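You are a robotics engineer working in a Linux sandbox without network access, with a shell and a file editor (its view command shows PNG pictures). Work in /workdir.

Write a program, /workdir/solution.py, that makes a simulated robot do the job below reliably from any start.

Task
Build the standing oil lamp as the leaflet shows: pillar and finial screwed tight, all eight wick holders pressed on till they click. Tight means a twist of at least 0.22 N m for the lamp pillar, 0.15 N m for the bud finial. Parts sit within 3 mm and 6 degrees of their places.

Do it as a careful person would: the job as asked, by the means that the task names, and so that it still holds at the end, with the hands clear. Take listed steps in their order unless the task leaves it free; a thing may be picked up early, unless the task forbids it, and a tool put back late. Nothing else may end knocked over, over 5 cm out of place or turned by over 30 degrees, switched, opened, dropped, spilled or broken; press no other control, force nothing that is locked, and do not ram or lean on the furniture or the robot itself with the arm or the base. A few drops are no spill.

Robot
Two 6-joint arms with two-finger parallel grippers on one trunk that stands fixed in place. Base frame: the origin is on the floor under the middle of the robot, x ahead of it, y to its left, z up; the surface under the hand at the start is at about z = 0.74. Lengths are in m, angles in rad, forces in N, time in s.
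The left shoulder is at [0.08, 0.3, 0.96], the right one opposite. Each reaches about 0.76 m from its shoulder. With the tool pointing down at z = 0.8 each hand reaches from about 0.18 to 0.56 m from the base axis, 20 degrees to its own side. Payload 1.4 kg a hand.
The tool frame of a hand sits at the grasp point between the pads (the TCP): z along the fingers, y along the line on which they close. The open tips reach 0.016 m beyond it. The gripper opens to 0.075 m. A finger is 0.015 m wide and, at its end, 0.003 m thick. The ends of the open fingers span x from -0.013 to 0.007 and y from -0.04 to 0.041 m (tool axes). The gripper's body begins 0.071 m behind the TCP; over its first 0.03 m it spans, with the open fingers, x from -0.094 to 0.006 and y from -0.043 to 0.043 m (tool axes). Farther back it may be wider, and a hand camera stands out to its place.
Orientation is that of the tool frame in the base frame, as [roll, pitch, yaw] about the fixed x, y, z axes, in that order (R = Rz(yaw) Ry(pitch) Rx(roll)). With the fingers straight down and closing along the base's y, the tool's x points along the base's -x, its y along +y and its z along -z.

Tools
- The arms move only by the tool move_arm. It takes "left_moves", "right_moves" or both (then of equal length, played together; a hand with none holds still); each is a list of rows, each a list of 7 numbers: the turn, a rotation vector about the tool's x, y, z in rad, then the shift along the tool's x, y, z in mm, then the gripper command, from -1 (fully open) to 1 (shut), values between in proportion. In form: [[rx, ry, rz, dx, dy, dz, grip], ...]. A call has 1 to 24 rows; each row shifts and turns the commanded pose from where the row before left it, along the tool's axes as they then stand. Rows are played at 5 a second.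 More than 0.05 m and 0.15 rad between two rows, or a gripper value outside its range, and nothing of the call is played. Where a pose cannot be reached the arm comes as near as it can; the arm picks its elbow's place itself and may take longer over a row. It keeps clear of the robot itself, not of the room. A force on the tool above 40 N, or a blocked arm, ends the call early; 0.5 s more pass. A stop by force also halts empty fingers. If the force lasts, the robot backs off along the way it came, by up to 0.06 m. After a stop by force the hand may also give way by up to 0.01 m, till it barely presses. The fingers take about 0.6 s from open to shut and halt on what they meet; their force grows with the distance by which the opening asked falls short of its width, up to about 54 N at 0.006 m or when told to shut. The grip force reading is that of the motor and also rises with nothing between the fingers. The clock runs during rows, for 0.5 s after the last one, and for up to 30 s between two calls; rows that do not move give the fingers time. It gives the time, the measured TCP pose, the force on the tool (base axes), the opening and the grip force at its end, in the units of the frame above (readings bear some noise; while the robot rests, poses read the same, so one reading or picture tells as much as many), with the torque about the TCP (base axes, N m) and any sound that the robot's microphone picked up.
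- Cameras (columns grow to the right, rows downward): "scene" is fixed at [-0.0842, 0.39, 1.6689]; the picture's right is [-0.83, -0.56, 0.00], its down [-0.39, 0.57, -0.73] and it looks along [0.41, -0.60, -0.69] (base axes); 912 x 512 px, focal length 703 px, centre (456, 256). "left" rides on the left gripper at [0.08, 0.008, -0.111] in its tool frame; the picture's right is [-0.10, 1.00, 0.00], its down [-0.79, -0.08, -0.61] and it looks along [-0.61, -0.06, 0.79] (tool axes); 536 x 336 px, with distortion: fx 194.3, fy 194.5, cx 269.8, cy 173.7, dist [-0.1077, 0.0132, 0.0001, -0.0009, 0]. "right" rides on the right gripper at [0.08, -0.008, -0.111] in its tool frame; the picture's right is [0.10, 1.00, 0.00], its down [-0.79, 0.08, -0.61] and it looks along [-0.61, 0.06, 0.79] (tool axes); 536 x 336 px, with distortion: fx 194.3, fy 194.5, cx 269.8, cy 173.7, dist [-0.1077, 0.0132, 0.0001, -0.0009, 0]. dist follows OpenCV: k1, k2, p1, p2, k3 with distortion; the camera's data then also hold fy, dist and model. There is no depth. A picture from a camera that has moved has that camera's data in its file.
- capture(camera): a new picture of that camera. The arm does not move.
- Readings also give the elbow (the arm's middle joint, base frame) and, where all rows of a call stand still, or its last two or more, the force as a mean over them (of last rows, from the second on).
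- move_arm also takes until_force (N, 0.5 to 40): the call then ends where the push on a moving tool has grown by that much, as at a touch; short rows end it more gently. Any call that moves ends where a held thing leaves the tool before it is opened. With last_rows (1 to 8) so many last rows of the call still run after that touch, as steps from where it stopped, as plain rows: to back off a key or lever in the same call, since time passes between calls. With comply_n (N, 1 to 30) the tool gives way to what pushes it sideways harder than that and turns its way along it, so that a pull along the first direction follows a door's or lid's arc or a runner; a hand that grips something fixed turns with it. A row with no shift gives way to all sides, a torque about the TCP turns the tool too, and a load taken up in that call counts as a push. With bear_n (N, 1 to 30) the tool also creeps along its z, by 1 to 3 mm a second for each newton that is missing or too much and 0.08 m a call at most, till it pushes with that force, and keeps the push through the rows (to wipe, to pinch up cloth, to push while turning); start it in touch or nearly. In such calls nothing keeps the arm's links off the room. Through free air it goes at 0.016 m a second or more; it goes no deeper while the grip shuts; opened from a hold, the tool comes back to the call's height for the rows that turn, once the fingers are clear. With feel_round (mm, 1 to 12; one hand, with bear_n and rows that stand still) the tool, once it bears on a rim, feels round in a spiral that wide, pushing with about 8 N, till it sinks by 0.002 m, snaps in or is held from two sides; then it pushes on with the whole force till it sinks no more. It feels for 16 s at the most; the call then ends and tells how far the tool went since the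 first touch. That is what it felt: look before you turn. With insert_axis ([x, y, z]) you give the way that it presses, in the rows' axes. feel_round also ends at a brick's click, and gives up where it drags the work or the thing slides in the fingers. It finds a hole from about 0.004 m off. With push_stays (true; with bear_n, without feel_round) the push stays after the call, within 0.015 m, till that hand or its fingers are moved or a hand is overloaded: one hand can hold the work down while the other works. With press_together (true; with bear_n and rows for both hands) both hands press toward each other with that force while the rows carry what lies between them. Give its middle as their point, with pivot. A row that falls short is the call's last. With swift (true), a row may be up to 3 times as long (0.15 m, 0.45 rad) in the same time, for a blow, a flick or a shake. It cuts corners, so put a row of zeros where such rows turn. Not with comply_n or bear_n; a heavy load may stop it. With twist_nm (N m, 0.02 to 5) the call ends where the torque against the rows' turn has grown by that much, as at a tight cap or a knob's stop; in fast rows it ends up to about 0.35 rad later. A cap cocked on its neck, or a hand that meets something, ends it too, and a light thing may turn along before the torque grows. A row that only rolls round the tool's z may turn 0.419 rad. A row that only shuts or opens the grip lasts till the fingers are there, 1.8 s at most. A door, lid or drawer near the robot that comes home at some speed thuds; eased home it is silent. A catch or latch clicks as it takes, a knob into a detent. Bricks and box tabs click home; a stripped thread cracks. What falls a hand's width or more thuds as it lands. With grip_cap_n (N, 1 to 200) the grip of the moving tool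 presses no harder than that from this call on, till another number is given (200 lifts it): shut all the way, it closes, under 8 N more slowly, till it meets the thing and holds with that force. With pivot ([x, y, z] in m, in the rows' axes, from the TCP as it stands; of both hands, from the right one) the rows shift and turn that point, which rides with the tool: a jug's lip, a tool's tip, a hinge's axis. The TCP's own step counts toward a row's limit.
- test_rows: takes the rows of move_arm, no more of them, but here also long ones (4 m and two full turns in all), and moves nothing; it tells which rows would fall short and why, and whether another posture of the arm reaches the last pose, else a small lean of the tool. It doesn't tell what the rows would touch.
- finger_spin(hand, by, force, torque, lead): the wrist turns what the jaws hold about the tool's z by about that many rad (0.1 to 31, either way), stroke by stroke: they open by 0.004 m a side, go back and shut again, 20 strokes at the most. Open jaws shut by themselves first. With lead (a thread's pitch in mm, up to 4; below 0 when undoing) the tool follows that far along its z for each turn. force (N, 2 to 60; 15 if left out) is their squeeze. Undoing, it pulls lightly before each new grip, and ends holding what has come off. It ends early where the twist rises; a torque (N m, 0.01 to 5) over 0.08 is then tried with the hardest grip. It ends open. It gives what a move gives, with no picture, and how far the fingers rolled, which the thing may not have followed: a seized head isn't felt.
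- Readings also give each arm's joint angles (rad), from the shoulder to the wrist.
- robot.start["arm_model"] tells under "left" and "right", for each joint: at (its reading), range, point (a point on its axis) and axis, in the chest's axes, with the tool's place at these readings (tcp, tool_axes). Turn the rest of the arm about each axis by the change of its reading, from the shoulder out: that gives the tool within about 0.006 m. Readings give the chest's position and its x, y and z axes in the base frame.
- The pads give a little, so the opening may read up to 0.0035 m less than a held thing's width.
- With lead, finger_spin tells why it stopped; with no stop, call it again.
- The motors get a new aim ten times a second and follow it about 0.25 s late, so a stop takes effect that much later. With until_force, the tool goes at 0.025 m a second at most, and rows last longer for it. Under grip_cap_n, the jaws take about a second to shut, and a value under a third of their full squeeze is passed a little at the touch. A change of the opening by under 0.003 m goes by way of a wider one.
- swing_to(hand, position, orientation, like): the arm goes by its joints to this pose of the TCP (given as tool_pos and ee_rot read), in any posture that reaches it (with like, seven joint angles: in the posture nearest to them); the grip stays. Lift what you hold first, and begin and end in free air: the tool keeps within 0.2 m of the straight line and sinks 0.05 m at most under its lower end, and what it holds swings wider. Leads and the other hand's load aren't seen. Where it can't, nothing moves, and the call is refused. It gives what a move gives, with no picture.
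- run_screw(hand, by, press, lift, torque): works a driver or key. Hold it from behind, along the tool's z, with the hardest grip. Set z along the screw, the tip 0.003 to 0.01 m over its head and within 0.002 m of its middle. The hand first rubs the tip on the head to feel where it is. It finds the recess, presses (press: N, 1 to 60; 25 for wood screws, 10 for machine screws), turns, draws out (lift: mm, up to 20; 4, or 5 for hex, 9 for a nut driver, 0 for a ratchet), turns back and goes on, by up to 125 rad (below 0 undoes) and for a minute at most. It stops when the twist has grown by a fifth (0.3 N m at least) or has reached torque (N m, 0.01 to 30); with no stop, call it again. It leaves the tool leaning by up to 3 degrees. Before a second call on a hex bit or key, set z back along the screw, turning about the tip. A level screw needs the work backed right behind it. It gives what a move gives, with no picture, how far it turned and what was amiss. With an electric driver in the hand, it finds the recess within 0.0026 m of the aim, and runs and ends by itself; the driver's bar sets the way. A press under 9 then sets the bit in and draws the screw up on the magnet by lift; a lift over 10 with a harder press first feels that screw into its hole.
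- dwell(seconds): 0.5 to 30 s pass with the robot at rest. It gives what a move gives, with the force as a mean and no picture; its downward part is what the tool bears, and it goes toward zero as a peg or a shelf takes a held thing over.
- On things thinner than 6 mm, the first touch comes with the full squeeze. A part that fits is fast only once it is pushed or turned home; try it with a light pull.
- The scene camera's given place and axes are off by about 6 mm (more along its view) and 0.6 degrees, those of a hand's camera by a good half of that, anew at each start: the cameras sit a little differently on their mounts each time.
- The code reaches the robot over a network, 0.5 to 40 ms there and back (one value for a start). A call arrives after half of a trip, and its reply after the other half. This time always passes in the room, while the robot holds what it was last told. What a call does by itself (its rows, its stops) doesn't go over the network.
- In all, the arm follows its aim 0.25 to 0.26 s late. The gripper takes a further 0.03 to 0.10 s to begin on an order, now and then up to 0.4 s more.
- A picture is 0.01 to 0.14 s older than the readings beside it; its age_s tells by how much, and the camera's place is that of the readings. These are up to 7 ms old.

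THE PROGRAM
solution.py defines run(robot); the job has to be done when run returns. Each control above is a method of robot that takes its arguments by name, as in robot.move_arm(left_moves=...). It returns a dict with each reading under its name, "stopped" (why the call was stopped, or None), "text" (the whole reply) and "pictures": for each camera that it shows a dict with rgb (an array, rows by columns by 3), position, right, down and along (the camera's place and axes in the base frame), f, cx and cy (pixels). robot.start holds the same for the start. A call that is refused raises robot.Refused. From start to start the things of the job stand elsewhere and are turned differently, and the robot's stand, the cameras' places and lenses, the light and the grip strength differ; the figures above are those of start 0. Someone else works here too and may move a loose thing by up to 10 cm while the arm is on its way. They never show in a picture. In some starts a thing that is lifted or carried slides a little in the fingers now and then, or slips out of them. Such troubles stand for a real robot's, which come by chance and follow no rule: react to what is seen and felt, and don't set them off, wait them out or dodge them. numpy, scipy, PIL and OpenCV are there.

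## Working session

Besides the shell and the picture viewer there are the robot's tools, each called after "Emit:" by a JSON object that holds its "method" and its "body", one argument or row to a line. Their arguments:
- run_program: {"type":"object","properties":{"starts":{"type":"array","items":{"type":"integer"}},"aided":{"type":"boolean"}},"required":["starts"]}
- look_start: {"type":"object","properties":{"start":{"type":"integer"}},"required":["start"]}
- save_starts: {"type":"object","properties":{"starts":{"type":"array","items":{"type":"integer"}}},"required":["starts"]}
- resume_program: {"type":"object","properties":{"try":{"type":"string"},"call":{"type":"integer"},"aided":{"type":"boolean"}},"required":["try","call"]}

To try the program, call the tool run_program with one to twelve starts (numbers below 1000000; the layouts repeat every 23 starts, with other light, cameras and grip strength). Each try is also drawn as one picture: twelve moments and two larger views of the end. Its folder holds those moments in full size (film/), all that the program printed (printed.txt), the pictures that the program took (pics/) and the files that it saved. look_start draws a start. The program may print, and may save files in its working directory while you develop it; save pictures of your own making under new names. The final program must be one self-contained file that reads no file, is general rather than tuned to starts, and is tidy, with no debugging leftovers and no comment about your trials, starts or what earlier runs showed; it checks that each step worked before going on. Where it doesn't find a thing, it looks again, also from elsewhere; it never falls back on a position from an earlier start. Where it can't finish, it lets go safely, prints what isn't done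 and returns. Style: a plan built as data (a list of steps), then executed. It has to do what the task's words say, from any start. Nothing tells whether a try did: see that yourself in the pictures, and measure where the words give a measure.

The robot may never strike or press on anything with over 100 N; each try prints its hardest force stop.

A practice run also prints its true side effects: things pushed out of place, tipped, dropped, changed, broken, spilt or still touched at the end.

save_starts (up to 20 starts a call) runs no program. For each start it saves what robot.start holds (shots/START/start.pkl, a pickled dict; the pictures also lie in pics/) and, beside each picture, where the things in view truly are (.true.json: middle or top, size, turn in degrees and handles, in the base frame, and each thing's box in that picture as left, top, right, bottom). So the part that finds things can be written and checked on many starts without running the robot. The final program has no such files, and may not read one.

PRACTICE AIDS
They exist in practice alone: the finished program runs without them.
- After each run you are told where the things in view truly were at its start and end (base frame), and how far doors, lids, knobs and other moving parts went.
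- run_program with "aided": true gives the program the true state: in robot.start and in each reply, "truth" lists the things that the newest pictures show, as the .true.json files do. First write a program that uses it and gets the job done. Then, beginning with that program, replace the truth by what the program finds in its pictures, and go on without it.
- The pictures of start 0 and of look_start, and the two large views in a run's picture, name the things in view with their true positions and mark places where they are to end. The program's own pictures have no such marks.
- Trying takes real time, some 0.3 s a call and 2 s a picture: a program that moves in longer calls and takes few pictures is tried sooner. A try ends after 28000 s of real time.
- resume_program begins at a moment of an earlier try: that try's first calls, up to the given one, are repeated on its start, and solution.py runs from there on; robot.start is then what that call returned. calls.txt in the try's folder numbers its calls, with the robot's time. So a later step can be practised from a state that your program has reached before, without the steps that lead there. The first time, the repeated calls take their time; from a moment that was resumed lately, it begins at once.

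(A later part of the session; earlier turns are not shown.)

```bash
cd /workdir; cat src/h_scene.py src/g_plan.py src/f_find.py
```

```text
from g_plan import *


# ---------------------------------------------------------------- keeping track of the work

class Scene:
    """The hands, the bench and the parts, as last seen."""

    PARKED = np.array([-50, -25, 115, 70, 90, 0]) * DEG
    # bearing toward the other arm, reach, height, yaw and tilt of the tool
    TOUR = np.array([(-10, 0.22, 0.98, 50, 5), (-45, 0.24, 0.99, 20, 22), (-35, 0.26, 0.93, -35, 8),
                     (-15, 0.29, 1.02, 0, 30), (0, 0.29, 0.93, -55, 12), (15, 0.22, 0.99, -20, 18),
                     (25, 0.32, 0.95, 40, 25), (50, 0.33, 0.98, 0, 32), (42, 0.30, 1.0, -45, 20),
                     (30, 0.30, 0.93, 0, -8)])

    def __init__(self, robot):
        self.hands = [Hand(robot, side) for side in ("right", "left")]
        self.map, self.bench, self.tours = TableMap(), None, 0
        self.lamp, self.loose, self.strays, self.doubted = [], [], [], None
        self.unused = [*SHAPES, *[HOLDER] * 7]

    def others(self, *without):
        return [thing for thing in self.lamp + self.loose + self.strays if thing not in without]

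    def space(self, hand, gap=None, without=()):
        """The room that a hand has while the other one is parked: as it is, or empty and open by a gap."""
        other = self.hands[self.hands[0] is hand].model
        tool, skeleton = other.tools(self.PARKED)
        limbs = np.linspace(np.vstack([other.base - 0.08 * UP, skeleton[:-1]]), skeleton, 8).reshape(-1, 1, 3)
        clouds = [apply(tool, hand_corners(Hand.OPEN)), (limbs + grid_of(0.04, 0.04)).reshape(-1, 3)]
        clouds += [thing.points for thing in self.others(*without)] + ([self.bench.points] if self.bench else [])
        return Space(hand.model, np.vstack(clouds), gap or hand.gap, None if gap else hand.load)

    def travel(self, hand, tool):
        self.park(self.hands[self.hands[0] is hand])
        hand.travel(self.space(hand), tool)

    def park(self, hand):
        if abs(hand.q - self.PARKED).max() > 8 * DEG:
            hand.travel(self.space(hand), hand.model.tools(self.PARKED)[0])

    def look(self, hand):
        view = hand.picture()
        if self.bench:
            self.map.register(view)
            hand.slack, hand.offset = view.slack, np.eye(4)
        if hand.load:
            hand.load.frame = view.tool @ hand.load.in_hand
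        return view

    def tour(self):
        """Views of the whole table, each time from somewhat different places."""
        views, change = [], (0, 1, -1)[self.tours % 3] * np.array([8, 0.03, -0.02, 10, 4])
        bearing, reach, height, yaw, tilt = (self.TOUR + change).T
        self.tours += 1
        for hand in self.hands:
            model = hand.model
            places = model.base * (1, 1, 0) + apply_each(turns(2, model.mirror * bearing * DEG),
                                                         np.c_[reach, 0 * reach, height][:, None])[:, 0]
            tools = shifted(tool_turns(model.mirror * (bearing + yaw) * DEG, tilt * DEG), places)
            for tool in tools[self.space(hand, Hand.OPEN).room_at(tools) > Space.FREE]:
                self.travel(hand, tool)
                hand.open_to(Hand.OPEN)
                views.append(self.look(hand))
            self.park(hand)
            views.append(self.look(hand))
        return views

    def survey(self):
        """Find the lamp and all parts that are not yet on it. A doubted part of the lamp may be among them."""
        for hand in self.hands:
            self.park(hand)
        for _ in range(3):
            views = self.tour()
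            if not self.bench:
                if self.map.calibrate(views) < 300:
                    continue
                self.bench = Bench(views)
            finder = Finder(self.bench, views)
            if self.lamp:
                self.follow_lamp(finder)
            self.loose, self.strays = finder.find(self.unused + [part.shape for part in self.lamp if part is self.doubted])
            if len(self.loose) > len(self.unused):
                self.lamp.remove(self.doubted)
                self.unused.append(self.doubted.shape)
            if len(self.loose) == len(self.unused):
                break
        if not self.bench:
            raise Trouble("the table cannot be made out")
        self.doubted = None

    def follow_lamp(self, finder):
        chosen = finder.best_views(self.lamp[0].middle)
        for reach in (0.1, 0.03, 0.008):
            shifts = grid_of(reach, reach / 5)
            gain = sum(finder.score(part.shape, part.frame, chosen, shifts)[0] for part in self.lamp)
            for part in self.lamp:
                part.frame = shifted(part.frame, shifts[gain.argmax()])
        self.fit_lamp([finder.views[k] for k in chosen[:4]], 5 * MM)
        for part in self.lamp:
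            finder.explain(part)

    def viewpoints(self, hand, point, radius):
        """Two poses from which a place is seen well, from directions far apart."""
        spin, tilt, distance = grid(np.arange(-90, 91, 15), np.arange(-15, 56, 10), (0.06, 0.1, 0.15, 0.21))
        tools = tool_turns(heading(point - hand.model.base) + spin * DEG, tilt * DEG)
        ahead = np.c_[np.full(len(spin), 0.012 + 0.55 * radius), 0 * spin, distance + 0.3 * radius]
        tools = shifted(tools, point - apply_each(tools, ahead[:, None])[:, 0])
        space = self.space(hand)
        free = hand.model.postures(tools)[1] > 6 * DEG
        free[free] = space.room_at(tools[free]) > Space.FREE + 0.002
        tools = tools[free]
        if not len(tools):
            raise Trouble("no place to look from")
        eyes = (tools @ hand.model.mount)[:, :3, 3]
        blockers = thin(space.points[length(space.points - point) > radius + 0.012], 0.01)
        cost = length(eyes - point) + 0.2 * (segment_distance(blockers, point, eyes[:, None]).min(1) < 0.012)
        cost += 0.5 * behind_trunk(eyes, point - (radius, 0, 0.01))
        ways = unit(eyes - point)
        apart = np.minimum(np.arccos(np.clip(ways @ ways.T, -1, 1)), 45 * DEG)
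        q = hand.model.postures(tools)[0]
        effort = length(q - q[:, None]) + 0.3 * length(q - hand.q)[:, None]
        pair = np.unravel_index(np.argmin(cost + cost[:, None] - 0.25 * apart + 0.03 * effort), apart.shape)
        return tools[list(pair)]

    def examine(self, hand, point, radius):
        views = []
        for tool in self.viewpoints(hand, point, radius):
            self.travel(hand, tool)
            views.append(self.look(hand))
        return views

    def inspect(self, hand, thing):
        """Look closely at a loose thing and at what stands round it. Returns the views."""
        views = self.examine(hand, thing.middle, thing.shape.radius)
        self.fit_loose(thing, views, (5 * MM, 5 * MM, 0.3 * MM), search=True)
        finder = Finder(self.bench, views)
        near = [other for other in self.others() if length(other.position - thing.position) < 0.15]
        if finder.shows(thing) < 0.4 or min(map(finder.shows, near)) < -0.5:
            raise Trouble("things are not where they were")
        for other in self.others():
            finder.explain(other)
        if any(radius > 5 * MM and length(point - thing.position) < 0.15 for radius, point in finder.spots()):
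            raise Trouble("something stands where nothing stood")
        return views

    def fit_loose(self, thing, views, shift, search=False):
        beaks = thing.shape.beaks
        angles = range(0, 360 // beaks, 8) if beaks else [0] if thing.upright else (0, -10, 10)
        starts = spins(thing, angles if search else [0])
        return fit([thing], views, 0.1 * UP * (beaks > 0 or not thing.upright), shift, self.others(thing), starts,
                   6 if search else 4)

    def fit_held(self, hand, view):
        """Refit a held part. The picture does not tell how far off it is; if it has slid, it did so up or down."""
        thing, across = hand.load, view.tool[:3, 1]
        thing.frame = view.tool @ thing.in_hand
        before, ray = thing.middle, unit(thing.middle - view.eye)
        flat = np.eye(3) - np.outer(ray, ray)
        turn = np.column_stack([0.3 * across, 0.15 * np.cross(across, UP), 3 * (thing.shape.beaks > 0) * thing.frame[:3, 2]]) * DEG
        slides = np.r_[0, 4 * MM, -np.arange(4 * MM, max(thing.shape.height - thing.shape.grip_height, 0.013), 4 * MM)]
        share = fit([thing], [view], turn, 0.3 * MM * flat, starts=[pose(UP * slide) for slide in slides], reach=5)
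        moved = flat @ (thing.middle - before)
        slide = moved[2] / flat[2, 2]
        slide -= np.clip(slide, *np.array([-1.3, 1.3]) * MM / np.sqrt(flat[2, 2]))
        thing.frame = shifted(thing.frame, before + moved + slide * ray[2] * ray - thing.middle)
        turn[:, 0] *= 12
        swung = Thing(thing.shape, thing.frame)
        swings = [turn_about(apply(view.tool, 0.009 * UP), across * angle * DEG) for angle in (0, -7, 7, -14, 14)]
        better = fit([swung], [view], turn, 0.3 * MM * flat, starts=swings, reach=5)
        if better > share + (0.04 if max(2 * thing.shape.radius, thing.shape.height) > 0.08 else 0.12):
            thing.frame, share = swung.frame, better
        thing.in_hand = inverse(view.tool) @ thing.frame
        return share

    def part(self, shape):
        return next(part for part in self.lamp if part.shape is shape)

    def on_dish(self, dish):
        """A dish on the lamp with the holders on it."""
        return [dish] + [part for part in self.lamp if part.shape is HOLDER
                         and abs(part.position[2] - dish.position[2]) < 0.01]

    def fit_lamp(self, views, doubt=2 * MM, held=()):
        """Refit the lamp's place and the turn of its dishes, and fit each view to the lamp in return."""
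        others = [*self.loose, *held]
        share = fit(self.lamp, views, (0, 0, 0), (doubt, doubt, 0), others, reach=5)
        self.fit_dishes(views, others)
        for view in views:
            seen = [Thing(part.shape, part.frame) for part in self.lamp]
            fit(seen, [view], (0.15 * DEG, 0.15 * DEG, 0), np.full(3, 0.3 * MM), others, reach=3)
            view.offset = self.lamp[0].frame @ inverse(seen[0].frame)
        return share

    def fit_dishes(self, views, others):
        for dish in (part for part in self.lamp if part.shape.beaks):
            group, yaw = self.on_dish(dish), dish.yaw
            seen = [Thing(part.shape, part.frame) for part in group]
            fit(seen, views, 0.1 * UP, np.full(3, MM), others + [part for part in self.lamp if part not in group],
                spins(dish, sorted(range(-15, 16, 3), key=abs)))
            for part in group:
                part.frame = turn_about(dish.position, UP * (seen[0].yaw - yaw)) @ part.frame
from f_find import *
from scipy.sparse.csgraph import dijkstra


# ---------------------------------------------------------------- choosing grasps and ways

class Space:
    """What one arm can do among given obstacles, with a given opening and load."""

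    FREE = 0.02

    def __init__(self, model, points, gap, load=None):
        self.model, self.points, self.gap, self.load = model, points, gap, load

    def room(self, q):
        room = np.where(self.model.margin(q) > DEG, own_clearance(self.model, q, self.gap), -1.0)
        free = room > -0.01
        room[free] = np.minimum(room[free], clearance(self.model, q[free], self.gap, self.points, self.load))
        return room

    def room_at(self, tools):
        q, margin = self.model.postures(tools)
        return np.where(margin > DEG, self.room(q), -1.0)

    def cost(self, tools, lifts, close=np.zeros((0, 3)), least=MM):
        """How awkward tool poses are, with the lifts from them; inf where they cannot be done.

        The hand keeps at least least from the obstacles. The points in close are known better and need less room.
        """
        flat = tools.reshape(-1, 4, 4)
        postures = [self.model.postures(raised(flat, lift)) for lift in lifts]
        margin = np.min([margin for _, margin in postures], 0)
        cost = np.where(margin > 1.5 * DEG, 3 * np.exp(-np.maximum(margin, 0) / (6 * DEG)), np.inf)
        checks = [(lambda q: own_clearance(self.model, q, self.gap), 2 * MM, 2 * MM),
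                  (lambda q: clearance(self.model, q, self.gap, close), 0.3 * MM, 1.5 * MM),
                  (lambda q: clearance(self.model, q, self.gap, self.points), least, 4 * MM)]
        for check, needed, scale in checks:
            room = np.full(len(flat), np.inf)
            for q, _ in postures:
                alive = np.isfinite(cost) & (room > needed)
                room[alive] = np.minimum(room[alive], check(q[alive]))
            cost += np.where(room > needed, 4 * np.exp(np.minimum(needed - room, 0) / scale), np.inf)
        return cost.reshape(tools.shape[:-2])

    def way_out(self, tool):
        """Poses on a way from this one into free air, in a few straight legs."""
        way, distances = [tool], np.arange(0, 0.16, 0.008)
        while len(way) < 4 and self.room_at(way[-1][None])[0] < self.FREE:
            tool, ends = way[-1], []
            back, inward = -tool[:3, 2], unit((self.model.base - tool[:3, 3]) * (1, 1, 0))
            for direction in (UP + back, UP, back, UP + inward, 0.3 * UP + inward, UP - inward):
                for swing in (0, 3, 7):
                    line = np.array([shifted(turn_about(tool[:3, 3], np.cross(UP, inward) * swing * distance) @ tool,
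                                             unit(direction) * distance) for distance in distances])
                    room = self.room_at(line)
                    worst = np.minimum.accumulate(np.minimum(room, 0.005))
                    worth = np.minimum(room, self.FREE + 0.002) - (0.04 + 0.01 * swing) * distances + 6 * (worst - worst[0])
                    ends.append((worth.max(), worth.argmax(), line[worth.argmax()]))
                    if worth.max() > self.FREE - 0.003:
                        break
            _, steps, end = max(ends, key=lambda end: end[0])
            if not steps:
                break
            way.append(end)
        return way

    def line(self, first, last, step):
        """Postures between two, so that no corner of the hand goes further than a step."""
        corners = apply_each(self.model.forward(np.linspace(first, last, 4))[0], hand_corners(self.gap))
        return np.linspace(first, last, int(length(np.diff(corners, axis=0)).sum(0).max() / step) + 2)

    def route(self, start, goal):
        """The postures at the corners of a free way, and the least room on it. None if there is no way."""
        tools = self.model.tools(np.linspace(start, goal, 5))[0]
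        index, inward, up = grid(range(5), (-0.12, -0.05, 0, 0.05, 0.12, 0.2, 0.3), (0, 0.04, 0.09, 0.15, 0.24))
        shifts = unit((self.model.base - tools[index, :3, 3]) * (1, 1, 0)) * inward[:, None] + np.outer(up, UP)
        vias = np.clip(self.model.postures(shifted(tools[index], shifts))[0], *self.model.limits.T + [[0.07], [-0.07]])
        vias, ends = vias[self.model.margin(vias) > 3 * DEG], np.array([start, goal])
        room = self.room(np.vstack([ends, vias]))
        for wanted in (self.FREE - 0.003, 0.009, 0.004):
            usable = np.r_[True, True, room[2:] > wanted + 0.003]
            nodes, needs = np.vstack([ends, vias])[usable], np.minimum(room[usable] - 0.001, wanted)
            places = self.model.forward(nodes)[0][:, :3, 3]
            costs = length(places[:, None] - places) + 0.05 * length(nodes[:, None] - nodes) + 0.03
            checked = {}
            while len(checked) < 400:
                total, before = dijkstra(costs, indices=0, return_predecessors=True)
                if not np.isfinite(total[1]):
                    break
                path = [1]
                while path[0]:
                    path.insert(0, before[path[0]])
                for a, b in zip(path, path[1:]):
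                    if (a, b) not in checked:
                        checked[a, b] = self.room(self.line(nodes[a], nodes[b], 0.012)).min()
                    if checked[a, b] < min(needs[a], needs[b]):
                        costs[a, b] = costs[b, a] = np.inf
                        break
                else:
                    return nodes[path], [checked[edge] for edge in zip(path, path[1:])]
        return None


class Grasps:
    """The ways to hold a part: tool poses in its frame, by kind (rows) and by turn about its axis (columns)."""

    SPINS = np.arange(0, 360, 12) * DEG

    def __init__(self, shape, upright=True, grip=None):
        height, self.width = grip or (shape.grip_height, shape.grip_width)
        if upright:
            heights = (height, 0.09, 0.112) if shape is PILLAR and not grip else (height,)
            firm = grid(heights, np.arange(-25, 81, 5), [0.009])
            stretched = grid(heights[-1] + np.array([0.004, 0.008]), np.arange(48, 63, 2), (0.009, 0.012))
            self.height, tilt, depth = np.hstack([firm, stretched])
            self.firm = np.arange(len(tilt)) < len(firm[0])
            self.cost = ((tilt - 20) / 40) ** 2 + 20 * (self.height - height) + 3 * ~self.firm + 200 * (depth - 0.009)
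        else:
            height, self.width = (0.021, 0.0236) if shape is PILLAR else (min(height, shape.height / 2), self.width)
            self.height, tilt, depth = grid([height], np.arange(-180, 180, 5), (0.009, 0.012, 0.0145))
            self.firm, self.cost = np.zeros(len(tilt), bool), 200 * (depth - 0.009)
        kinds = tool_turns(0 * tilt, tilt * DEG)
        self.kinds = shifted(kinds, np.outer(self.height, UP) - kinds[:, :3, 2] * depth[:, None])
        lean = (tilt - np.clip(tilt, -25, 45)) * DEG * (not upright)
        self.leans = shifted(turns(1, lean), np.outer(abs(np.sin(lean)) * shape.base_radius, UP))
        tips_at = np.arctan2(shape.base_radius, 0.4 * min(shape.height, 0.07))
        self.lean_cost = np.where(abs(lean) < 0.8 * tips_at, 5 * (lean / tips_at) ** 2, np.inf)

    def tools(self, frame, leaning=False):
        """Tool poses on a part at a pose. Leaning, a part that lay is set down on its rim as nearly upright as may be."""
        return frame @ turns(2, self.SPINS) @ (self.leans @ self.kinds if leaning else self.kinds)[:, None]
from e_bench import *
from scipy.linalg import block_diag
from scipy.optimize import linear_sum_assignment


# ---------------------------------------------------------------- finding the parts

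class Finder:
    """Explains what several views show of brass by the silhouettes of parts."""

    def __init__(self, bench, views):
        self.bench, self.views = bench, views
        self.evidence = [bench.evidence(view) for view in views]

    def explain(self, thing):
        """Take a known thing out of the evidence."""
        for view, evidence in zip(self.views, self.evidence):
            if view.inside(view.project(thing.points)).any():
                covered = thing.shape.paint(view, thing.frame, np.zeros(2), view.table.shape[::-1])
                evidence[grown(covered, 2)[..., None] & (evidence > 0)] = 0

    def spots(self):
        """Middles and radii of the lumps that no view sees through, the widest first."""
        places, found = Plan.everywhere(), []
        on_board = inset(self.bench.board, Bench.BOARD, places)
        for layer, (floor, where) in enumerate([(0.0, on_board < 0), (Bench.BOARD_HEIGHT, on_board > -0.004)]):
            masks = [(evidence[..., layer] > 0, evidence[..., layer] < 0) for evidence in self.evidence]
            full, empty = Plan.votes(self.views, masks, floor + 0.009)
            solid = (full > 2.5 * empty + 0.5) & where & (self.bench.open_top(places) > -0.02)
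            depth = blur(np.float32(ndimage.distance_transform_edt(solid)), 1) * Plan.CELL
            for cell in np.argwhere((depth == ndimage.maximum_filter(depth, 7)) & (depth > 3.2 * MM)):
                found.append((depth[tuple(cell)], Plan.points(cell, floor)))
        return sorted(found, key=lambda spot: -spot[0])

    def best_views(self, point, count=8):
        told = [np.mean(abs(sample(evidence, view.project(point + grid_of(0.012, 0.006))))) / length(view.eye - point)
                for view, evidence in zip(self.views, self.evidence)]
        return [k for k in np.argsort(told)[::-1][:count] if told[k] > 0]

    def score(self, shape, frame, chosen, shifts=np.zeros((1, 3))):
        """For shifts of a part: the area that it explains less what it wrongly covers, and that as a share."""
        points = apply(frame, shape.skin)
        middle, cell = points.mean(0), max(shape.radius / 6, 2.5 * MM)
        gain, told, total = np.zeros(len(shifts)), np.zeros(len(shifts)), 1e-9
        for k in chosen:
            view = self.views[k]
            distance = length(middle - view.eye)
            across = (points - view.eye) @ np.linalg.svd((middle - view.eye)[None])[2][1:].T
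            across *= (distance / length(points - view.eye))[:, None]
            kept = np.unique(np.floor(across / cell) @ (1, 4096), return_index=True)[1]
            moves = view.project(middle + shifts) - view.project(middle)
            values = sample(self.evidence[k], view.project(points[kept]) + moves[:, None])
            values = np.where(points[kept, 2] < TABLE_Z + Bench.BOARD_HEIGHT, values[..., 0], values[..., 1])
            gain += np.sum(values, 1) * cell ** 2 / distance
            told += np.sum(abs(values), 1) * cell ** 2 / distance
            total += len(kept) * cell ** 2 / distance
        return gain, gain / np.maximum(told, 0.4 * total)

    def match(self, shape, frames, chosen, reach):
        """The best of some poses, each shifted over the table: its gain, its share and the pose."""
        def best(frame, reach, step):
            shifts = grid_of(reach, step)
            gain, share = self.score(shape, frame, chosen, shifts)
            return gain.max(), share[gain.argmax()], shifted(frame, shifts[gain.argmax()])

        frame = max((best(frame, reach, reach / 3) for frame in frames), key=lambda found: found[0])[2]
        return best(frame, reach / 3, reach / 12)

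    def guesses(self, radius, point):
        """Every part, in every rest, that may make a lump of this radius here. The best comes first."""
        chosen, found = self.best_views(point + 0.01 * UP), []
        for shape in SHAPES if chosen else ():
            if not 0.45 * shape.radius - 2 * MM < radius < shape.radius + 0.012:
                continue
            for rest in shape.rests():
                period = 360 // shape.beaks if shape.beaks else 1 if abs(rest[2, 2]) > 0.99 else 360
                frames = shifted(turns(2, np.arange(0, period, min(period / 10, 20)) * DEG)[:period] @ rest, point)
                gain, share, frame = self.match(shape, frames, chosen, 0.009)
                found.append((gain * max(share, 0) * (1 if rest[2, 2] > 0.99 else 0.75), share, frame, shape))
        return sorted(found, key=lambda guess: -guess[0])

    def shows(self, thing):
        """From 1, where the views show the thing in its place, to -1, where they show that place empty."""
        return self.score(thing.shape, thing.frame, self.best_views(thing.middle))[1][0]

    def find(self, wanted):
        """Things of the wanted shapes as far as they are seen, and whatever else stands about."""
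        lumps = []
        for _ in range(2):
            for radius, point in self.spots():
                guesses = [guess for guess in self.guesses(radius, point) if guess[1] > 0.1]
                if guesses and guesses[0][1] > 0.4:
                    lumps.append(guesses)
                    self.explain(Thing(guesses[0][3], guesses[0][2]))
        choice = [[next((guess for guess in lump if guess[3] is shape), None) for shape in wanted] for lump in lumps]
        worth = np.array([[guess[0] / lump[0][0] * lump[0][1] if guess else 0 for guess in row]
                          for lump, row in zip(lumps, choice)]).reshape(len(lumps), len(wanted))
        taken = {i: choice[i][j] for i, j in zip(*linear_sum_assignment(-worth)) if worth[i, j] > 0.25}
        return ([Thing(guess[3], guess[2]) for guess in taken.values()],
                [Thing(lump[0][3], lump[0][2]) for i, lump in enumerate(lumps) if i not in taken])


def grid_of(reach, step):
    """Level shifts in a square."""
    steps = np.arange(-reach, reach + step / 2, step)
    return np.column_stack(grid(steps, steps, [0.0]))


def hand_pixels(view):
    """Where the hand shows in its own camera's picture."""
    if not hasattr(view, "hand"):
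        fingers = [(block + (0, view.gap / 2, 0)) * (1, side, 1) for block in FINGER.blocks for side in (1, -1)]
        region = np.zeros(view.table.shape, np.uint8)
        for block in fingers + PALM.blocks[:1]:
            cv2.fillConvexPoly(region, cv2.convexHull(np.int32(view.project(apply(view.tool, block)))), 1)
        view.hand = np.float32(grown(region, 4) & ~view.table & ~view.warm & ~view.pale)
    return view.hand


def depth_image(view, things):
    """How far off the nearest of some things is at each pixel."""
    points = np.vstack([thing.points for thing in things] + [np.zeros((0, 3))])
    pixels, depth = view.project(points), np.full(view.table.shape, 9, np.float32)
    seen = view.inside(pixels, 0)
    np.minimum.at(depth, tuple(np.int32(pixels[seen] + 0.5).T[::-1]), length(points[seen] - view.eye))
    return cv2.erode(depth, np.ones((7, 7)))


def fit(things, views, turn, shift, others=(), starts=(np.eye(4),), reach=4):
    """Move things as one till their outlines lie on the edges in the views. Returns the share of outline found.

    turn and shift tell how far off they may be: for the base's axes, or as a matrix with a column for each way.
    The search begins from each of the motions in starts, and prefers the first. Other things may hide the things.
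    A bright or dark background makes outlines seem a little narrower or wider; that is fitted as well.
    """
    doubt, pivot = block_diag(*(np.diag(ways) if np.ndim(ways) == 1 else ways for ways in (turn, shift)), 0.5), things[0].middle
    prior = np.linalg.inv(doubt @ doubt.T + 1e-12 * np.eye(7))
    depths = [[depth_image(view, [other for other in (*things, *others) if other is not thing]) for thing in things]
              for view in views]

    def outlines(view, hiding, motion):
        """Points of the things as they stand now that will lie on the outline after a motion."""
        found = []
        for thing, depth in zip(things, hiding):
            local, normals, spans = thing.shape.outline(view, motion @ thing.frame)
            points = apply(motion @ thing.frame, local)
            pixels = view.project(points)
            seen = (sample(hand_pixels(view), pixels - 2 * normals) < 0.5) & ~behind_trunk(view.eye, points) & (
                sample(depth, pixels) > length(points - view.eye) - 0.007)
            found.append((apply(thing.frame, local[seen]), normals[seen], spans[seen]))
        return view, *map(np.concatenate, zip(*found))

    def settle(motion, total, reaches):
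        sights = [outlines(view, hiding, motion) for view, hiding in zip(views, depths)]
        for reach in reaches:
            normal, pull, hits, count = prior.copy(), -prior @ total, 0.0, 20.0
            for view, points, normals, spans in sights:
                points = apply(motion, points)
                pixels = view.project(points)
                offset, clear = find_edges(view, pixels + total[6] * normals, normals, reach)
                gain = np.sum((view.project(points + 1e-4 * np.eye(3)[:, None]) - pixels) * normals, 2).T / 1e-4
                rows = np.c_[np.cross(points - apply(motion, pivot), gain), gain, np.ones(len(gain))]
                weight = spans * clear / (1 + (offset / (0.35 * reach)) ** 2) ** 2
                normal += (rows.T * weight) @ rows
                pull += (rows.T * weight) @ offset
                hits, count = hits + np.sum(spans * clear / (1 + offset ** 4)), count + spans.sum()
            change = np.linalg.solve(normal, pull)
            motion, total = shifted(turn_about(apply(motion, pivot), change[:3]) @ motion, change[3:6]), total + change
            total[6] = np.clip(total[6], -0.7, 0.7)
        return motion, total, hits / count

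    tries = [settle(start, np.zeros(7), (reach, reach, 3, 3, 2, 2)) for start in starts]
    best = np.argmax([state[2] + 0.04 * (state is tries[0]) for state in tries])
    motion, _, share = settle(*tries[best][:2], (2, 2, 2))
    for thing in things:
        thing.frame = motion @ thing.frame
    return share


def spins(thing, degrees):
    return [turn_about(thing.position, UP * angle * DEG) for angle in degrees]
```

```bash
cd /workdir; cat src/b_shapes.py src/c_room.py src/d_hand.py
```

```text
from a_base import *
from scipy.spatial import ConvexHull


# ---------------------------------------------------------------- the lamp's parts

class Shape:
    """A turned part, given by its profile in mm (radius, height), with beaks drawn out of its rim if it has any."""

    def __init__(self, name, profile, grip, beaks=0, beak=None, pins=(0, 0)):
        self.name, self.beaks = name, beaks
        self.grip_height, self.grip_width = np.array(grip) * MM
        self.profile = np.array(profile, float) * MM
        self.height, self.base_radius = self.profile[:, 1].max(), self.profile[1, 0]
        pieces = [np.linspace(a, b, int(length(b - a) / (3 * MM)) + 1, endpoint=False)
                  for a, b in zip(self.profile, self.profile[1:])]
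        radii, heights = np.vstack(pieces + [self.profile[-1:]]).T[:, :, None]
        count = 180 if beaks else 96 if radii.max() > 30 * MM else 48
        angles = np.arange(count) * 2 * np.pi / count
        heights = heights + 0 * angles
        if beaks:
            reach, half_width, rise, power = beak
            point = np.clip(1 - abs(wrap(angles, 2 * np.pi / beaks)) / (half_width * DEG), 0, 1) ** power
            share = np.clip((radii - radii.max()) / (9 * MM) + 1, 0, 1) * point
            radii, heights = radii + share * reach * MM, heights + share * rise * MM
        self.grid = np.stack([radii * np.cos(angles), radii * np.sin(angles), heights], -1)
        self.radius = float(length(self.grid[..., :2]).max())
        low, high = self.grid[:-1], self.grid[1:]
        self.quads = np.stack([low, np.roll(low, -1, 1), np.roll(high, -1, 1), high], 2)
        self.middles = self.quads.mean(2)
        self.normals = unit(np.cross(self.quads[:, :, 2] - self.quads[:, :, 0],
                                     self.quads[:, :, 3] - self.quads[:, :, 1]))
        self.pins = [(pins[0] * along(2 * np.pi * k / beaks) + pins[1] * UP) * MM for k in range(beaks)]
        pins = [pin + UP * height * MM + along(angle) * 1.8 * MM
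                for pin in self.pins for height in (2, 6) for angle in np.arange(4) * np.pi / 2]
        self.cloud = np.vstack([thin(self.grid[:len(pieces[0]) - 1:-1].reshape(-1, 3), 3.5 * MM), *pins])
        self.skin = thin(self.grid.reshape(-1, 3), max(self.radius / 14, 1.2 * MM))
        self.hull = np.array([along(angle) * self.radius + UP * height
                              for angle in np.arange(8) * np.pi / 4 for height in (0, self.height)])

    def rests(self):
        """The ways in which the part can rest on a level surface, upright first, with its middle over the origin."""
        if self.radius > 0.04:
            return [np.eye(4)]
        (r, z), (last_r, last_z) = self.profile[1:].T, self.profile[:-1].T
        middle = UP * np.average((z + last_z) / 2, weights=(z - last_z) * (r * r + r * last_r + last_r * last_r))
        section = np.vstack([self.profile, self.profile * (-1, 1)])
        hull, found = ConvexHull(section), []
        for ends, (out, up, offset) in zip(section[hull.simplices], hull.equations):
            spots = np.sort((ends - middle[::2]) @ (-up, out))
            if out > -1e-6 and spots[0] < 0.5 * MM and spots[1] > -0.5 * MM and spots[1] - spots[0] > 2.5 * MM:
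                frame = turns(1, np.arctan2(out, -up))
                found.append(shifted(frame, -apply(frame, middle) * (1, 1, 0) - UP * offset))
        return sorted(found, key=lambda frame: -frame[2, 2])

    def distance(self, points):
        """Roughly, from points in the part's frame to the cylinder round it."""
        return np.maximum(length(points[..., :2]) - self.radius, abs(points[..., 2] - self.height / 2) - self.height / 2)

    def outline(self, view, frame):
        """Points of the part (in its own frame) on its outline in a view, and the outward normals in the picture."""
        eye = apply(inverse(frame), view.eye)
        front = np.sum(self.normals * (eye - self.middles), -1) > 0
        k, j = np.nonzero(front[:-1] != front[1:])
        m, n = np.nonzero(front != np.roll(front, -1, 1))
        ends = np.vstack([self.quads[k, j, 2:], self.quads[m, n, 1:3]])
        hidden = np.vstack([self.middles[k + front[k, j], j], self.middles[m, (n + front[m, n]) % front.shape[1]]])
        pixels = view.project(apply(frame, ends))
        middle, run = pixels.mean(1), pixels[:, 1] - pixels[:, 0]
        normals = unit(run[:, ::-1] * (1, -1))
        normals *= np.sign(np.sum(normals * (middle - view.project(apply(frame, hidden))), 1))[:, None]
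        keep = view.inside(middle, 5)
        if keep.any():
            corner = middle[keep].min(0) - 4
            mask = self.paint(view, frame, corner, middle[keep].max(0) + 4 - corner, 2, front)
            keep &= sample(mask, (middle + normals - corner) * 2) < 0.5
        return ends.mean(1)[keep], normals[keep], np.minimum(length(run), 2.0)[keep]

    def paint(self, view, frame, corner, size, zoom=1, front=None):
        """The part's silhouette within a window of the view."""
        if front is None:
            front = np.sum(self.normals * (apply(inverse(frame), view.eye) - self.middles), -1) > 0
        mask = np.zeros(np.ceil(np.asarray(size)[::-1] * zoom).astype(int), np.float32)
        for quad in np.int32((view.project(apply(frame, self.quads[front])) - corner) * zoom * 16):
            cv2.fillConvexPoly(mask, quad, 1.0, shift=4)
        return mask


def dish_profile(rim, rim_height, height):
    """Only a dish's bright lip counts as its outline: the wall below mirrors the table."""
    return [(0, rim_height - 1.6), (rim - 1, rim_height - 1.5), (rim, rim_height - 0.8), (rim - 0.7, rim_height),
            (rim - 9, 3), (12.2, 3), (12.2, height), (0, height)]


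FOOT = Shape("foot", [(0, 2), (65.3, 2), (65.3, 7.2), (61.3, 11.6), (56, 14), (42, 21.5), (21.5, 28), (21.5, 32),
                      (3.7, 32), (3.9, 113), (3, 114), (0, 114)], (70, 7.6))
DRIP_PLATE = Shape("drip plate", dish_profile(53.4, 12.1, 24), (15.5, 25.4))
KNOP = Shape("knop", [(0, 0), (12.8, 0), (12.8, 3), (21.5, 14.7), (21.5, 19), (12.8, 27), (12.6, 30), (0, 30)],
             (14, 43))
RING = Shape("ribbed ring", [(0, 0), (14.5, 0), (17.3, 2.7), (17.3, 15), (15, 17.6), (0, 17.6)], (12.5, 34.6))
PILLAR = Shape("pillar", [(0, 0), (16, 0), (16, 5), (11.8, 9), (11.8, 33), (17.2, 37), (17.2, 40.2), (2.9, 40.2),
                          (3, 127), (2, 128), (0, 128)], (68, 6))
FIVE_DISH = Shape("five-beaked dish", dish_profile(63.4, 12.1, 24), (15.5, 25.4), 5, (13.6, 10.9, 0.85, 1.05), (45, 4))
BALUSTER = Shape("baluster", [(0, 0), (12.4, 0), (12.4, 2), (8.5, 6.4), (15.4, 14.5), (15.4, 17.6), (9.2, 28),
                              (12.4, 30), (12.4, 32), (0, 32)], (14, 31))
THREE_DISH = Shape("three-beaked dish", dish_profile(45.1, 12.4, 22), (15.5, 25.4), 3, (14.1, 15.9, 0.9, 1.35), (26, 4))
FINIAL = Shape("finial", [(0, 0), (13.4, 0), (13.4, 12.5), (7, 15.5), (12, 21), (12.9, 27), (7.1, 38.4), (1, 48),
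                          (0, 48)], (25, 26))
HOLDER = Shape("wick holder", [(0, 0), (6.85, 0), (6.85, 16.7), (3.8, 20.2), (1.9, 20.5), (2.8, 24.3), (1.1, 31),
                               (0, 31)], (13, 13.7))
SHAPES = (FOOT, DRIP_PLATE, KNOP, RING, PILLAR, FIVE_DISH, BALUSTER, THREE_DISH, FINIAL, HOLDER)


class Thing:
    """A part and where it is. While it is held, in_hand is its pose in the tool's frame, and rest is how it stood."""

    def __init__(self, shape, frame):
        self.shape, self.frame, self.in_hand, self.rest = shape, frame, None, None

    @property
    def position(self):
        return self.frame[:3, 3]

    @property
    def middle(self):
        return apply(self.frame, UP * min(self.shape.grip_height, self.shape.height / 2))

    @property
    def points(self):
        return apply(self.frame, self.shape.cloud)

    @property
    def upright(self):
        return self.frame[2, 2] > 0.9

    @property
    def yaw(self):
        return heading(self.frame[:, 0])


def edge_image(view):
    """Colour channels in which the outlines of brass stand out more than its highlights."""
    if not hasattr(view, "edges"):
        red, green, blue = np.moveaxis(np.sqrt(blur(view.rgb, 0.5) + 4), 2, 0)
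        view.edges = np.dstack([red - blue, 1.5 * (green - (red + blue) / 2), 0.2 * (red + green + blue) / 3])
    return view.edges


def find_edges(view, pixels, normals, reach):
    """For outline points, how far out along their normals the edge lies (pixels), and how clear it is."""
    steps = np.arange(-reach - 1, reach + 1.01, 0.5)
    strip = sample(edge_image(view), pixels[:, None] + steps[:, None] * normals[:, None])
    slope = length(strip[:, 2:] - strip[:, :-2])
    left, peak, right = slope[:, :-2], slope[:, 1:-1], slope[:, 2:]
    score = (peak >= left) * (peak > right) * np.minimum(peak, 0.6) * np.exp(-0.7 * (steps[2:-2] / reach) ** 2)
    rows, best = np.arange(len(pixels)), score.argmax(1)
    left, peak, right = left[rows, best], peak[rows, best], right[rows, best]
    offset = steps[2:-2][best] + 0.25 * (left - right) / np.minimum(left + right - 2 * peak, -1e-6)
    return offset, np.clip((peak - 0.06) / 0.25, 0, 1) * (score[rows, best] > 0)
from b_shapes import *


# ---------------------------------------------------------------- the room that an arm takes up

class Solid:
    """Convex blocks, given by their corners in mm, with a table of distances to them."""

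    def __init__(self, blocks, cell):
        blocks = [np.array(block, float) * MM for block in blocks]
        self.blocks, self.corners, self.cell = blocks, np.vstack(blocks), cell
        self.low = self.corners.min(0) - 0.045
        self.last = np.int32((self.corners.max(0) + 0.045 - self.low) / cell)
        filled = np.zeros(self.last + 1, bool)
        for block in blocks:
            first, last = (np.int32((end - self.low) / cell) for end in (block.min(0), block.max(0) + 2 * cell))
            window = tuple(slice(a, b) for a, b in zip(first, last))
            points, planes = np.moveaxis(np.mgrid[window], 0, -1) * cell + self.low, ConvexHull(block).equations
            filled[window] |= np.all([points @ plane[:3] + plane[3] < cell / 3 for plane in planes], 0)
        inner, outer = (np.float32(ndimage.distance_transform_edt(mask)) for mask in (filled, ~filled))
        self.table = (outer - inner) * cell

    def distance(self, points):
        cells = np.clip(np.int32((points - self.low) / self.cell + 0.5), 0, self.last)
        return self.table[cells[..., 0], cells[..., 1], cells[..., 2]]


def slabs(*levels):
    """Corners of a block from its sections (z, x from, x to, y from, y to)."""
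    return [(x, y, z) for z, *sides in levels for x in sides[:2] for y in sides[2:]]


FINGER = Solid([slabs((16, -8, 6.5, 0, 3), (0, -20, 6.5, 0, 5), (-20, -35, 6.5, 0, 10)),
                slabs((-20, -35, 6.5, 0, 10), (-38, -55, 6.5, 0, 17)),
                slabs((-38, -55, 6.5, 0, 17), (-52, -94, 6.5, 0, 23), (-64, -94, 6.5, 0, 15))], MM)
PALM = Solid([slabs((-64, -94, 6.5, -43, 43), (-101, -94, 6.5, -43, 43)),
              [(-44 + 31 * np.cos(a), 31 * np.sin(a), z) for a in np.arange(8) * np.pi / 4 for z in (-95, -200)],
              slabs((-100, -96, -60, -18, 18), (-136, -96, -60, -18, 18)),
              slabs((-125, -44, 90, -16, 16), (-139, -44, 90, -16, 16)),
              [(x, y, z) for x, z in ((95, -113), (113, -133), (93, -149), (76, -129)) for y in (-22, 22)]], 2 * MM)


def hand_corners(gap):
    finger = FINGER.corners + (0, gap / 2, 0)
    return np.vstack([finger, finger * (1, -1, 1), PALM.corners])


def hand_distance(local, gap):
    """Distance from points in the tool frame to the hand."""
    beside = np.stack([local[..., 0], abs(local[..., 1]) - gap / 2, local[..., 2]], -1)
    return np.minimum(FINGER.distance(beside), PALM.distance(local))


TRUNK_MIDDLE, TRUNK_SIZE = np.array([0.0, 0.0, 0.83]), np.array([0.33, 0.9, 0.1])


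def trunk_distance(corners):
    return (abs(corners - TRUNK_MIDDLE) - TRUNK_SIZE / 2).max(-1).min(-1)


def behind_trunk(eyes, points):
    return trunk_distance(np.linspace(eyes, points, 24, axis=-2)) < 0.003


def own_clearance(model, q, gap):
    """For arrays of joint angles, how far the hand keeps from the table, the trunk and its own arm.

    The further a place is from the fingertips, the less exactly it is known, and the more room it is given.
    """
    (tools, skeletons), own = model.tools(q), hand_corners(gap)
    corners = apply_each(tools, own)
    return np.min([(corners[..., 2] - TABLE_Z - 0.03 * length(own)).min(-1) + 0.002,
                   trunk_distance(apply_each(model.forward(q)[0], own)), trunk_distance(corners) + 0.015,
                   segment_distance(corners, skeletons[:, :1], skeletons[:, 1:2]).min(-1) - 0.055,
                   segment_distance(corners, model.base, model.base - 0.1 * UP).min(-1) - 0.09], 0)


def clearance(model, q, gap, points, load=None):
    """For arrays of joint angles, how far the arm, its hand and its load keep from points."""
    tools, skeletons = model.tools(q)
    corners, room = apply_each(tools, hand_corners(gap)), np.full(len(q), 0.04)
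    tall = thin(points[points[:, 2] > TABLE_Z + 0.09], 0.012)
    for part in np.array_split(np.arange(len(q)), len(q) // 30 + 1) if len(q) else ():
        def near(cloud, places, reach):
            return np.float32(cloud[np.all((cloud > places.min((0, 1)) - reach) & (cloud < places.max((0, 1)) + reach), 1)])

        frames = np.float32(tools[part])
        local = (near(points, corners[part], 0.12 if load else 0.04) - frames[:, None, :3, 3]) @ frames[:, :3, :3]
        found = [hand_distance(local, gap) - 0.02 * np.minimum(length(local), 0.2)]
        beside = near(tall, skeletons[part], 0.1)
        for link, radius in enumerate((0.055, 0.06, 0.045, 0.042)):
            found.append(segment_distance(beside, skeletons[part, link, None], skeletons[part, link + 1, None]) - radius)
        if load:
            found.append(load.shape.distance(apply(inverse(load.in_hand), local)))
            found.append(apply_each(tools[part] @ load.in_hand, load.shape.hull)[..., 2] - TABLE_Z)
        room[part] = np.concatenate(found, 1).min(1, initial=0.04)
    return room
from c_room import *


# ---------------------------------------------------------------- moving a hand

class Trouble(Exception):
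    """A step did not go as meant."""


class Hand:
    """One arm, moved by true poses of its tool.

    Slack and offset are what the last picture added to the arm's model. The aim runs ahead of the tool by the lead,
    against sag, and the command runs ahead of the aim by each joint's drag, against friction.
    """

    OPEN = 0.075
    # for each joint: how far friction holds it back, and how far it yields to a N m
    LAG = np.array([0.05, 0.15, 0.06, 0.36, 0.3, 0.36]) * DEG
    YIELD = np.array([0.13, 0.13, 0.15, 1.0, 1.2, 1.2]) * DEG
    TOUCH = 2.5

    def __init__(self, robot, side):
        self.robot, self.side, self.reply = robot, side, robot.start
        self.model = ArmModel(robot.start, side)
        self.command, self.grip = self.model.read(robot.start), -1.0
        self.lead, self.slack, self.offset = np.zeros(6), np.zeros(6), np.eye(4)
        self.aim, self.drag = self.command, np.zeros(6)
        self.load, self.clicked, self.resting = None, False, False

    @property
    def q(self):
        return self.model.solve(self.model.read(self.reply))[0]

    @property
    def tool(self):
        return self.offset @ self.model.correction(self.q, self.slack) @ self.model.read(self.reply)

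    @property
    def gap(self):
        return self.reply[self.side + "_finger_gap"]

    @property
    def borne(self):
        return self.reply[self.side + "_wrist_force"][2]

    @property
    def twist(self):
        return self.reply[self.side + "_wrist_torque"][2]

    def as_read(self, tool):
        """The pose that the arm reads when its tool truly stands at this one."""
        q = self.model.postures(tool)[0]
        for _ in range(2):
            read = inverse(self.offset @ self.model.correction(q, self.slack)) @ tool
            q = self.model.solve(read)[0]
        return read

    def rows_to(self, aim, step=0.04):
        """Rows for a straight line to a pose as read."""
        start, rows = self.aim, []
        change = inverse(start) @ aim
        count = int(max(length(change[:3, 3]) / step, length(rotvec(change)) / 0.12)) + 1
        for k in range(1, count + 1):
            before, self.aim = self.aim, between(start, aim, k / count)
            q = self.model.solve(np.array([before, self.aim]))[0]
            self.drag = np.clip(self.drag + 10 * (q[1] - q[0]), -self.LAG, self.LAG)
            plain, ahead = self.model.forward(np.array([q[1], q[1] + self.drag]))[0]
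            command = ahead @ inverse(plain) @ self.aim
            change, self.command = inverse(self.command) @ command, command
            rows.append(np.r_[rotvec(change), change[:3, 3] / MM, self.grip].tolist())
        return rows

    def still(self, count):
        return [[0.0] * 6 + [self.grip]] * count

    def play(self, rows):
        """Play rows. It is trouble if they are cut short, or if the load has left the fingers."""
        for first in range(0, len(rows), 24):
            try:
                self.reply = self.robot.move_arm(**{self.side + "_moves": rows[first:first + 24]})
                cause = self.reply["stopped"] or next((key for key in self.reply if "out of reach" in key), None)
            except self.robot.Refused as refusal:
                cause = str(refusal)
            self.clicked |= "snap" in str(self.reply.get("heard"))
            if cause:
                self.aim = self.command = self.model.read(self.reply)
                self.lead[:] = self.drag[:] = 0
            if self.load and self.gap < 0.5 * self.load.shape.grip_width:
                name, self.load = self.load.shape.name, None
                raise Trouble(f"the {name} slipped out of the fingers")
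            if cause:
                raise Trouble(cause)

    def go(self, *tools, leads=None):
        """Go through true poses, in straight lines, with the present lead or with one for each pose."""
        rows = []
        for tool, lead in zip(tools, leads or [self.lead] * len(tools)):
            read, self.lead = self.as_read(tool), lead.copy()
            rows += self.rows_to(pose(read[:3, 3] + lead[3:], rot(lead[:3]) @ read[:3, :3]), 0.012)
        self.play(rows and rows + self.still(1))

    def travel(self, space, tool):
        """Go to a true pose: straight out into free air, round what is in the way, and straight in."""
        leaving, entering = space.way_out(self.tool), space.way_out(tool)[::-1]
        way = space.route(*self.model.postures(np.array([leaving[-1], entering[0]]))[0])
        if way is None:
            raise Trouble("no free way")
        self.go(*leaving[1:])
        self.lead, self.slack, self.offset, rows = np.zeros(6), np.zeros(6), np.eye(4), []
        for first, last, room in zip(way[0], way[0][1:], way[1]):
            for q in space.line(first, last, float(np.clip(2 * room, 0.015, 0.06)))[1:]:
                rows += self.rows_to(self.model.forward(q)[0])
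            rows += self.still(1)
        self.play(rows)
        if len(entering) > 1:
            self.settle(entering[0], 2 * MM)
            self.go(*entering[1:])

    def miss(self, tool):
        now = self.tool
        return np.r_[rotvec(tool @ inverse(now)), tool[:3, 3] - now[:3, 3]]

    def above(self, tool):
        return self.tool[2, 3] - tool[2, 3]

    def learn(self, tool):
        """Lead the aim by what the soft joints fall short of this pose."""
        miss = self.miss(tool)
        self.lead += 0.6 * np.r_[miss[:3] * (abs(miss[:3]) > 0.6 * DEG), miss[3:]]
        self.lead = np.clip(self.lead, *np.outer((-1, 1), np.repeat((4 * DEG, 0.02), 3)))

    def settle(self, tool, tolerance=0.8 * MM):
        for _ in range(5):
            self.go(tool)
            miss = self.miss(tool)
            if length(miss[3:] * (1, 1, 0.5)) < tolerance and length(miss[:3]) < 1.2 * DEG:
                break
            self.learn(tool)

    def press(self, force, shift=0.0):
        """From where the hand stands, push straight down with a force, and rub sideways by a shift."""
        q = self.q
        tool, points, axes = self.model.chain(q)
        torques = -force * np.cross(axes, tool[:3, 3] - points)[:, 2]
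        self.play(self.rows_to(shifted(self.model.forward(q + self.YIELD * torques)[0], shift), 4 * MM) + self.still(1))

    def lower(self, tool, free, spots=(), beyond=0.0):
        """Go straight down to a pose, or a little beyond it, till something bears the hand or a click is heard.

        Heights count from the pose. Under the height free, what is held may be guided by a rod; near the heights
        in spots a touch is likely. Returns the height at which the hand ends.
        """
        height, forces, self.clicked, self.resting = self.above(tool), [], False, False
        for _ in range(80):
            if height <= -beyond or self.clicked or self.resting:
                break
            nearest = min((abs(height - spot) for spot in spots), default=1.0)
            height = max(height - np.clip(0.5 * nearest - MM, 1.5 * MM, 5 * MM), -beyond)
            self.go(raised(tool, height))
            forces.append(self.borne)
            idle = np.median(forces[:3])
            if self.borne > idle + self.TOUCH or self.above(tool) > height + 6 * MM:
                self.press(idle + 2 * self.TOUCH)
                height, self.resting = self.above(tool), self.borne > idle + self.TOUCH
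            elif height >= free:
                self.learn(raised(tool, height))
        return self.above(tool)

    def relax(self):
        """Stop pushing on what the hand touches."""
        self.go(self.tool)

    def open_to(self, gap):
        grip, self.load = float(np.clip(1 - 2 * gap / self.OPEN, -1, 1)), None
        if grip != self.grip:
            self.grip = grip
            self.play(self.still(2))

    def shut(self):
        self.grip = 1.0
        self.play(self.still(3))

    def picture(self):
        return View(self.robot.capture(camera=self.side)["pictures"][self.side], self.model, self.reply)
```

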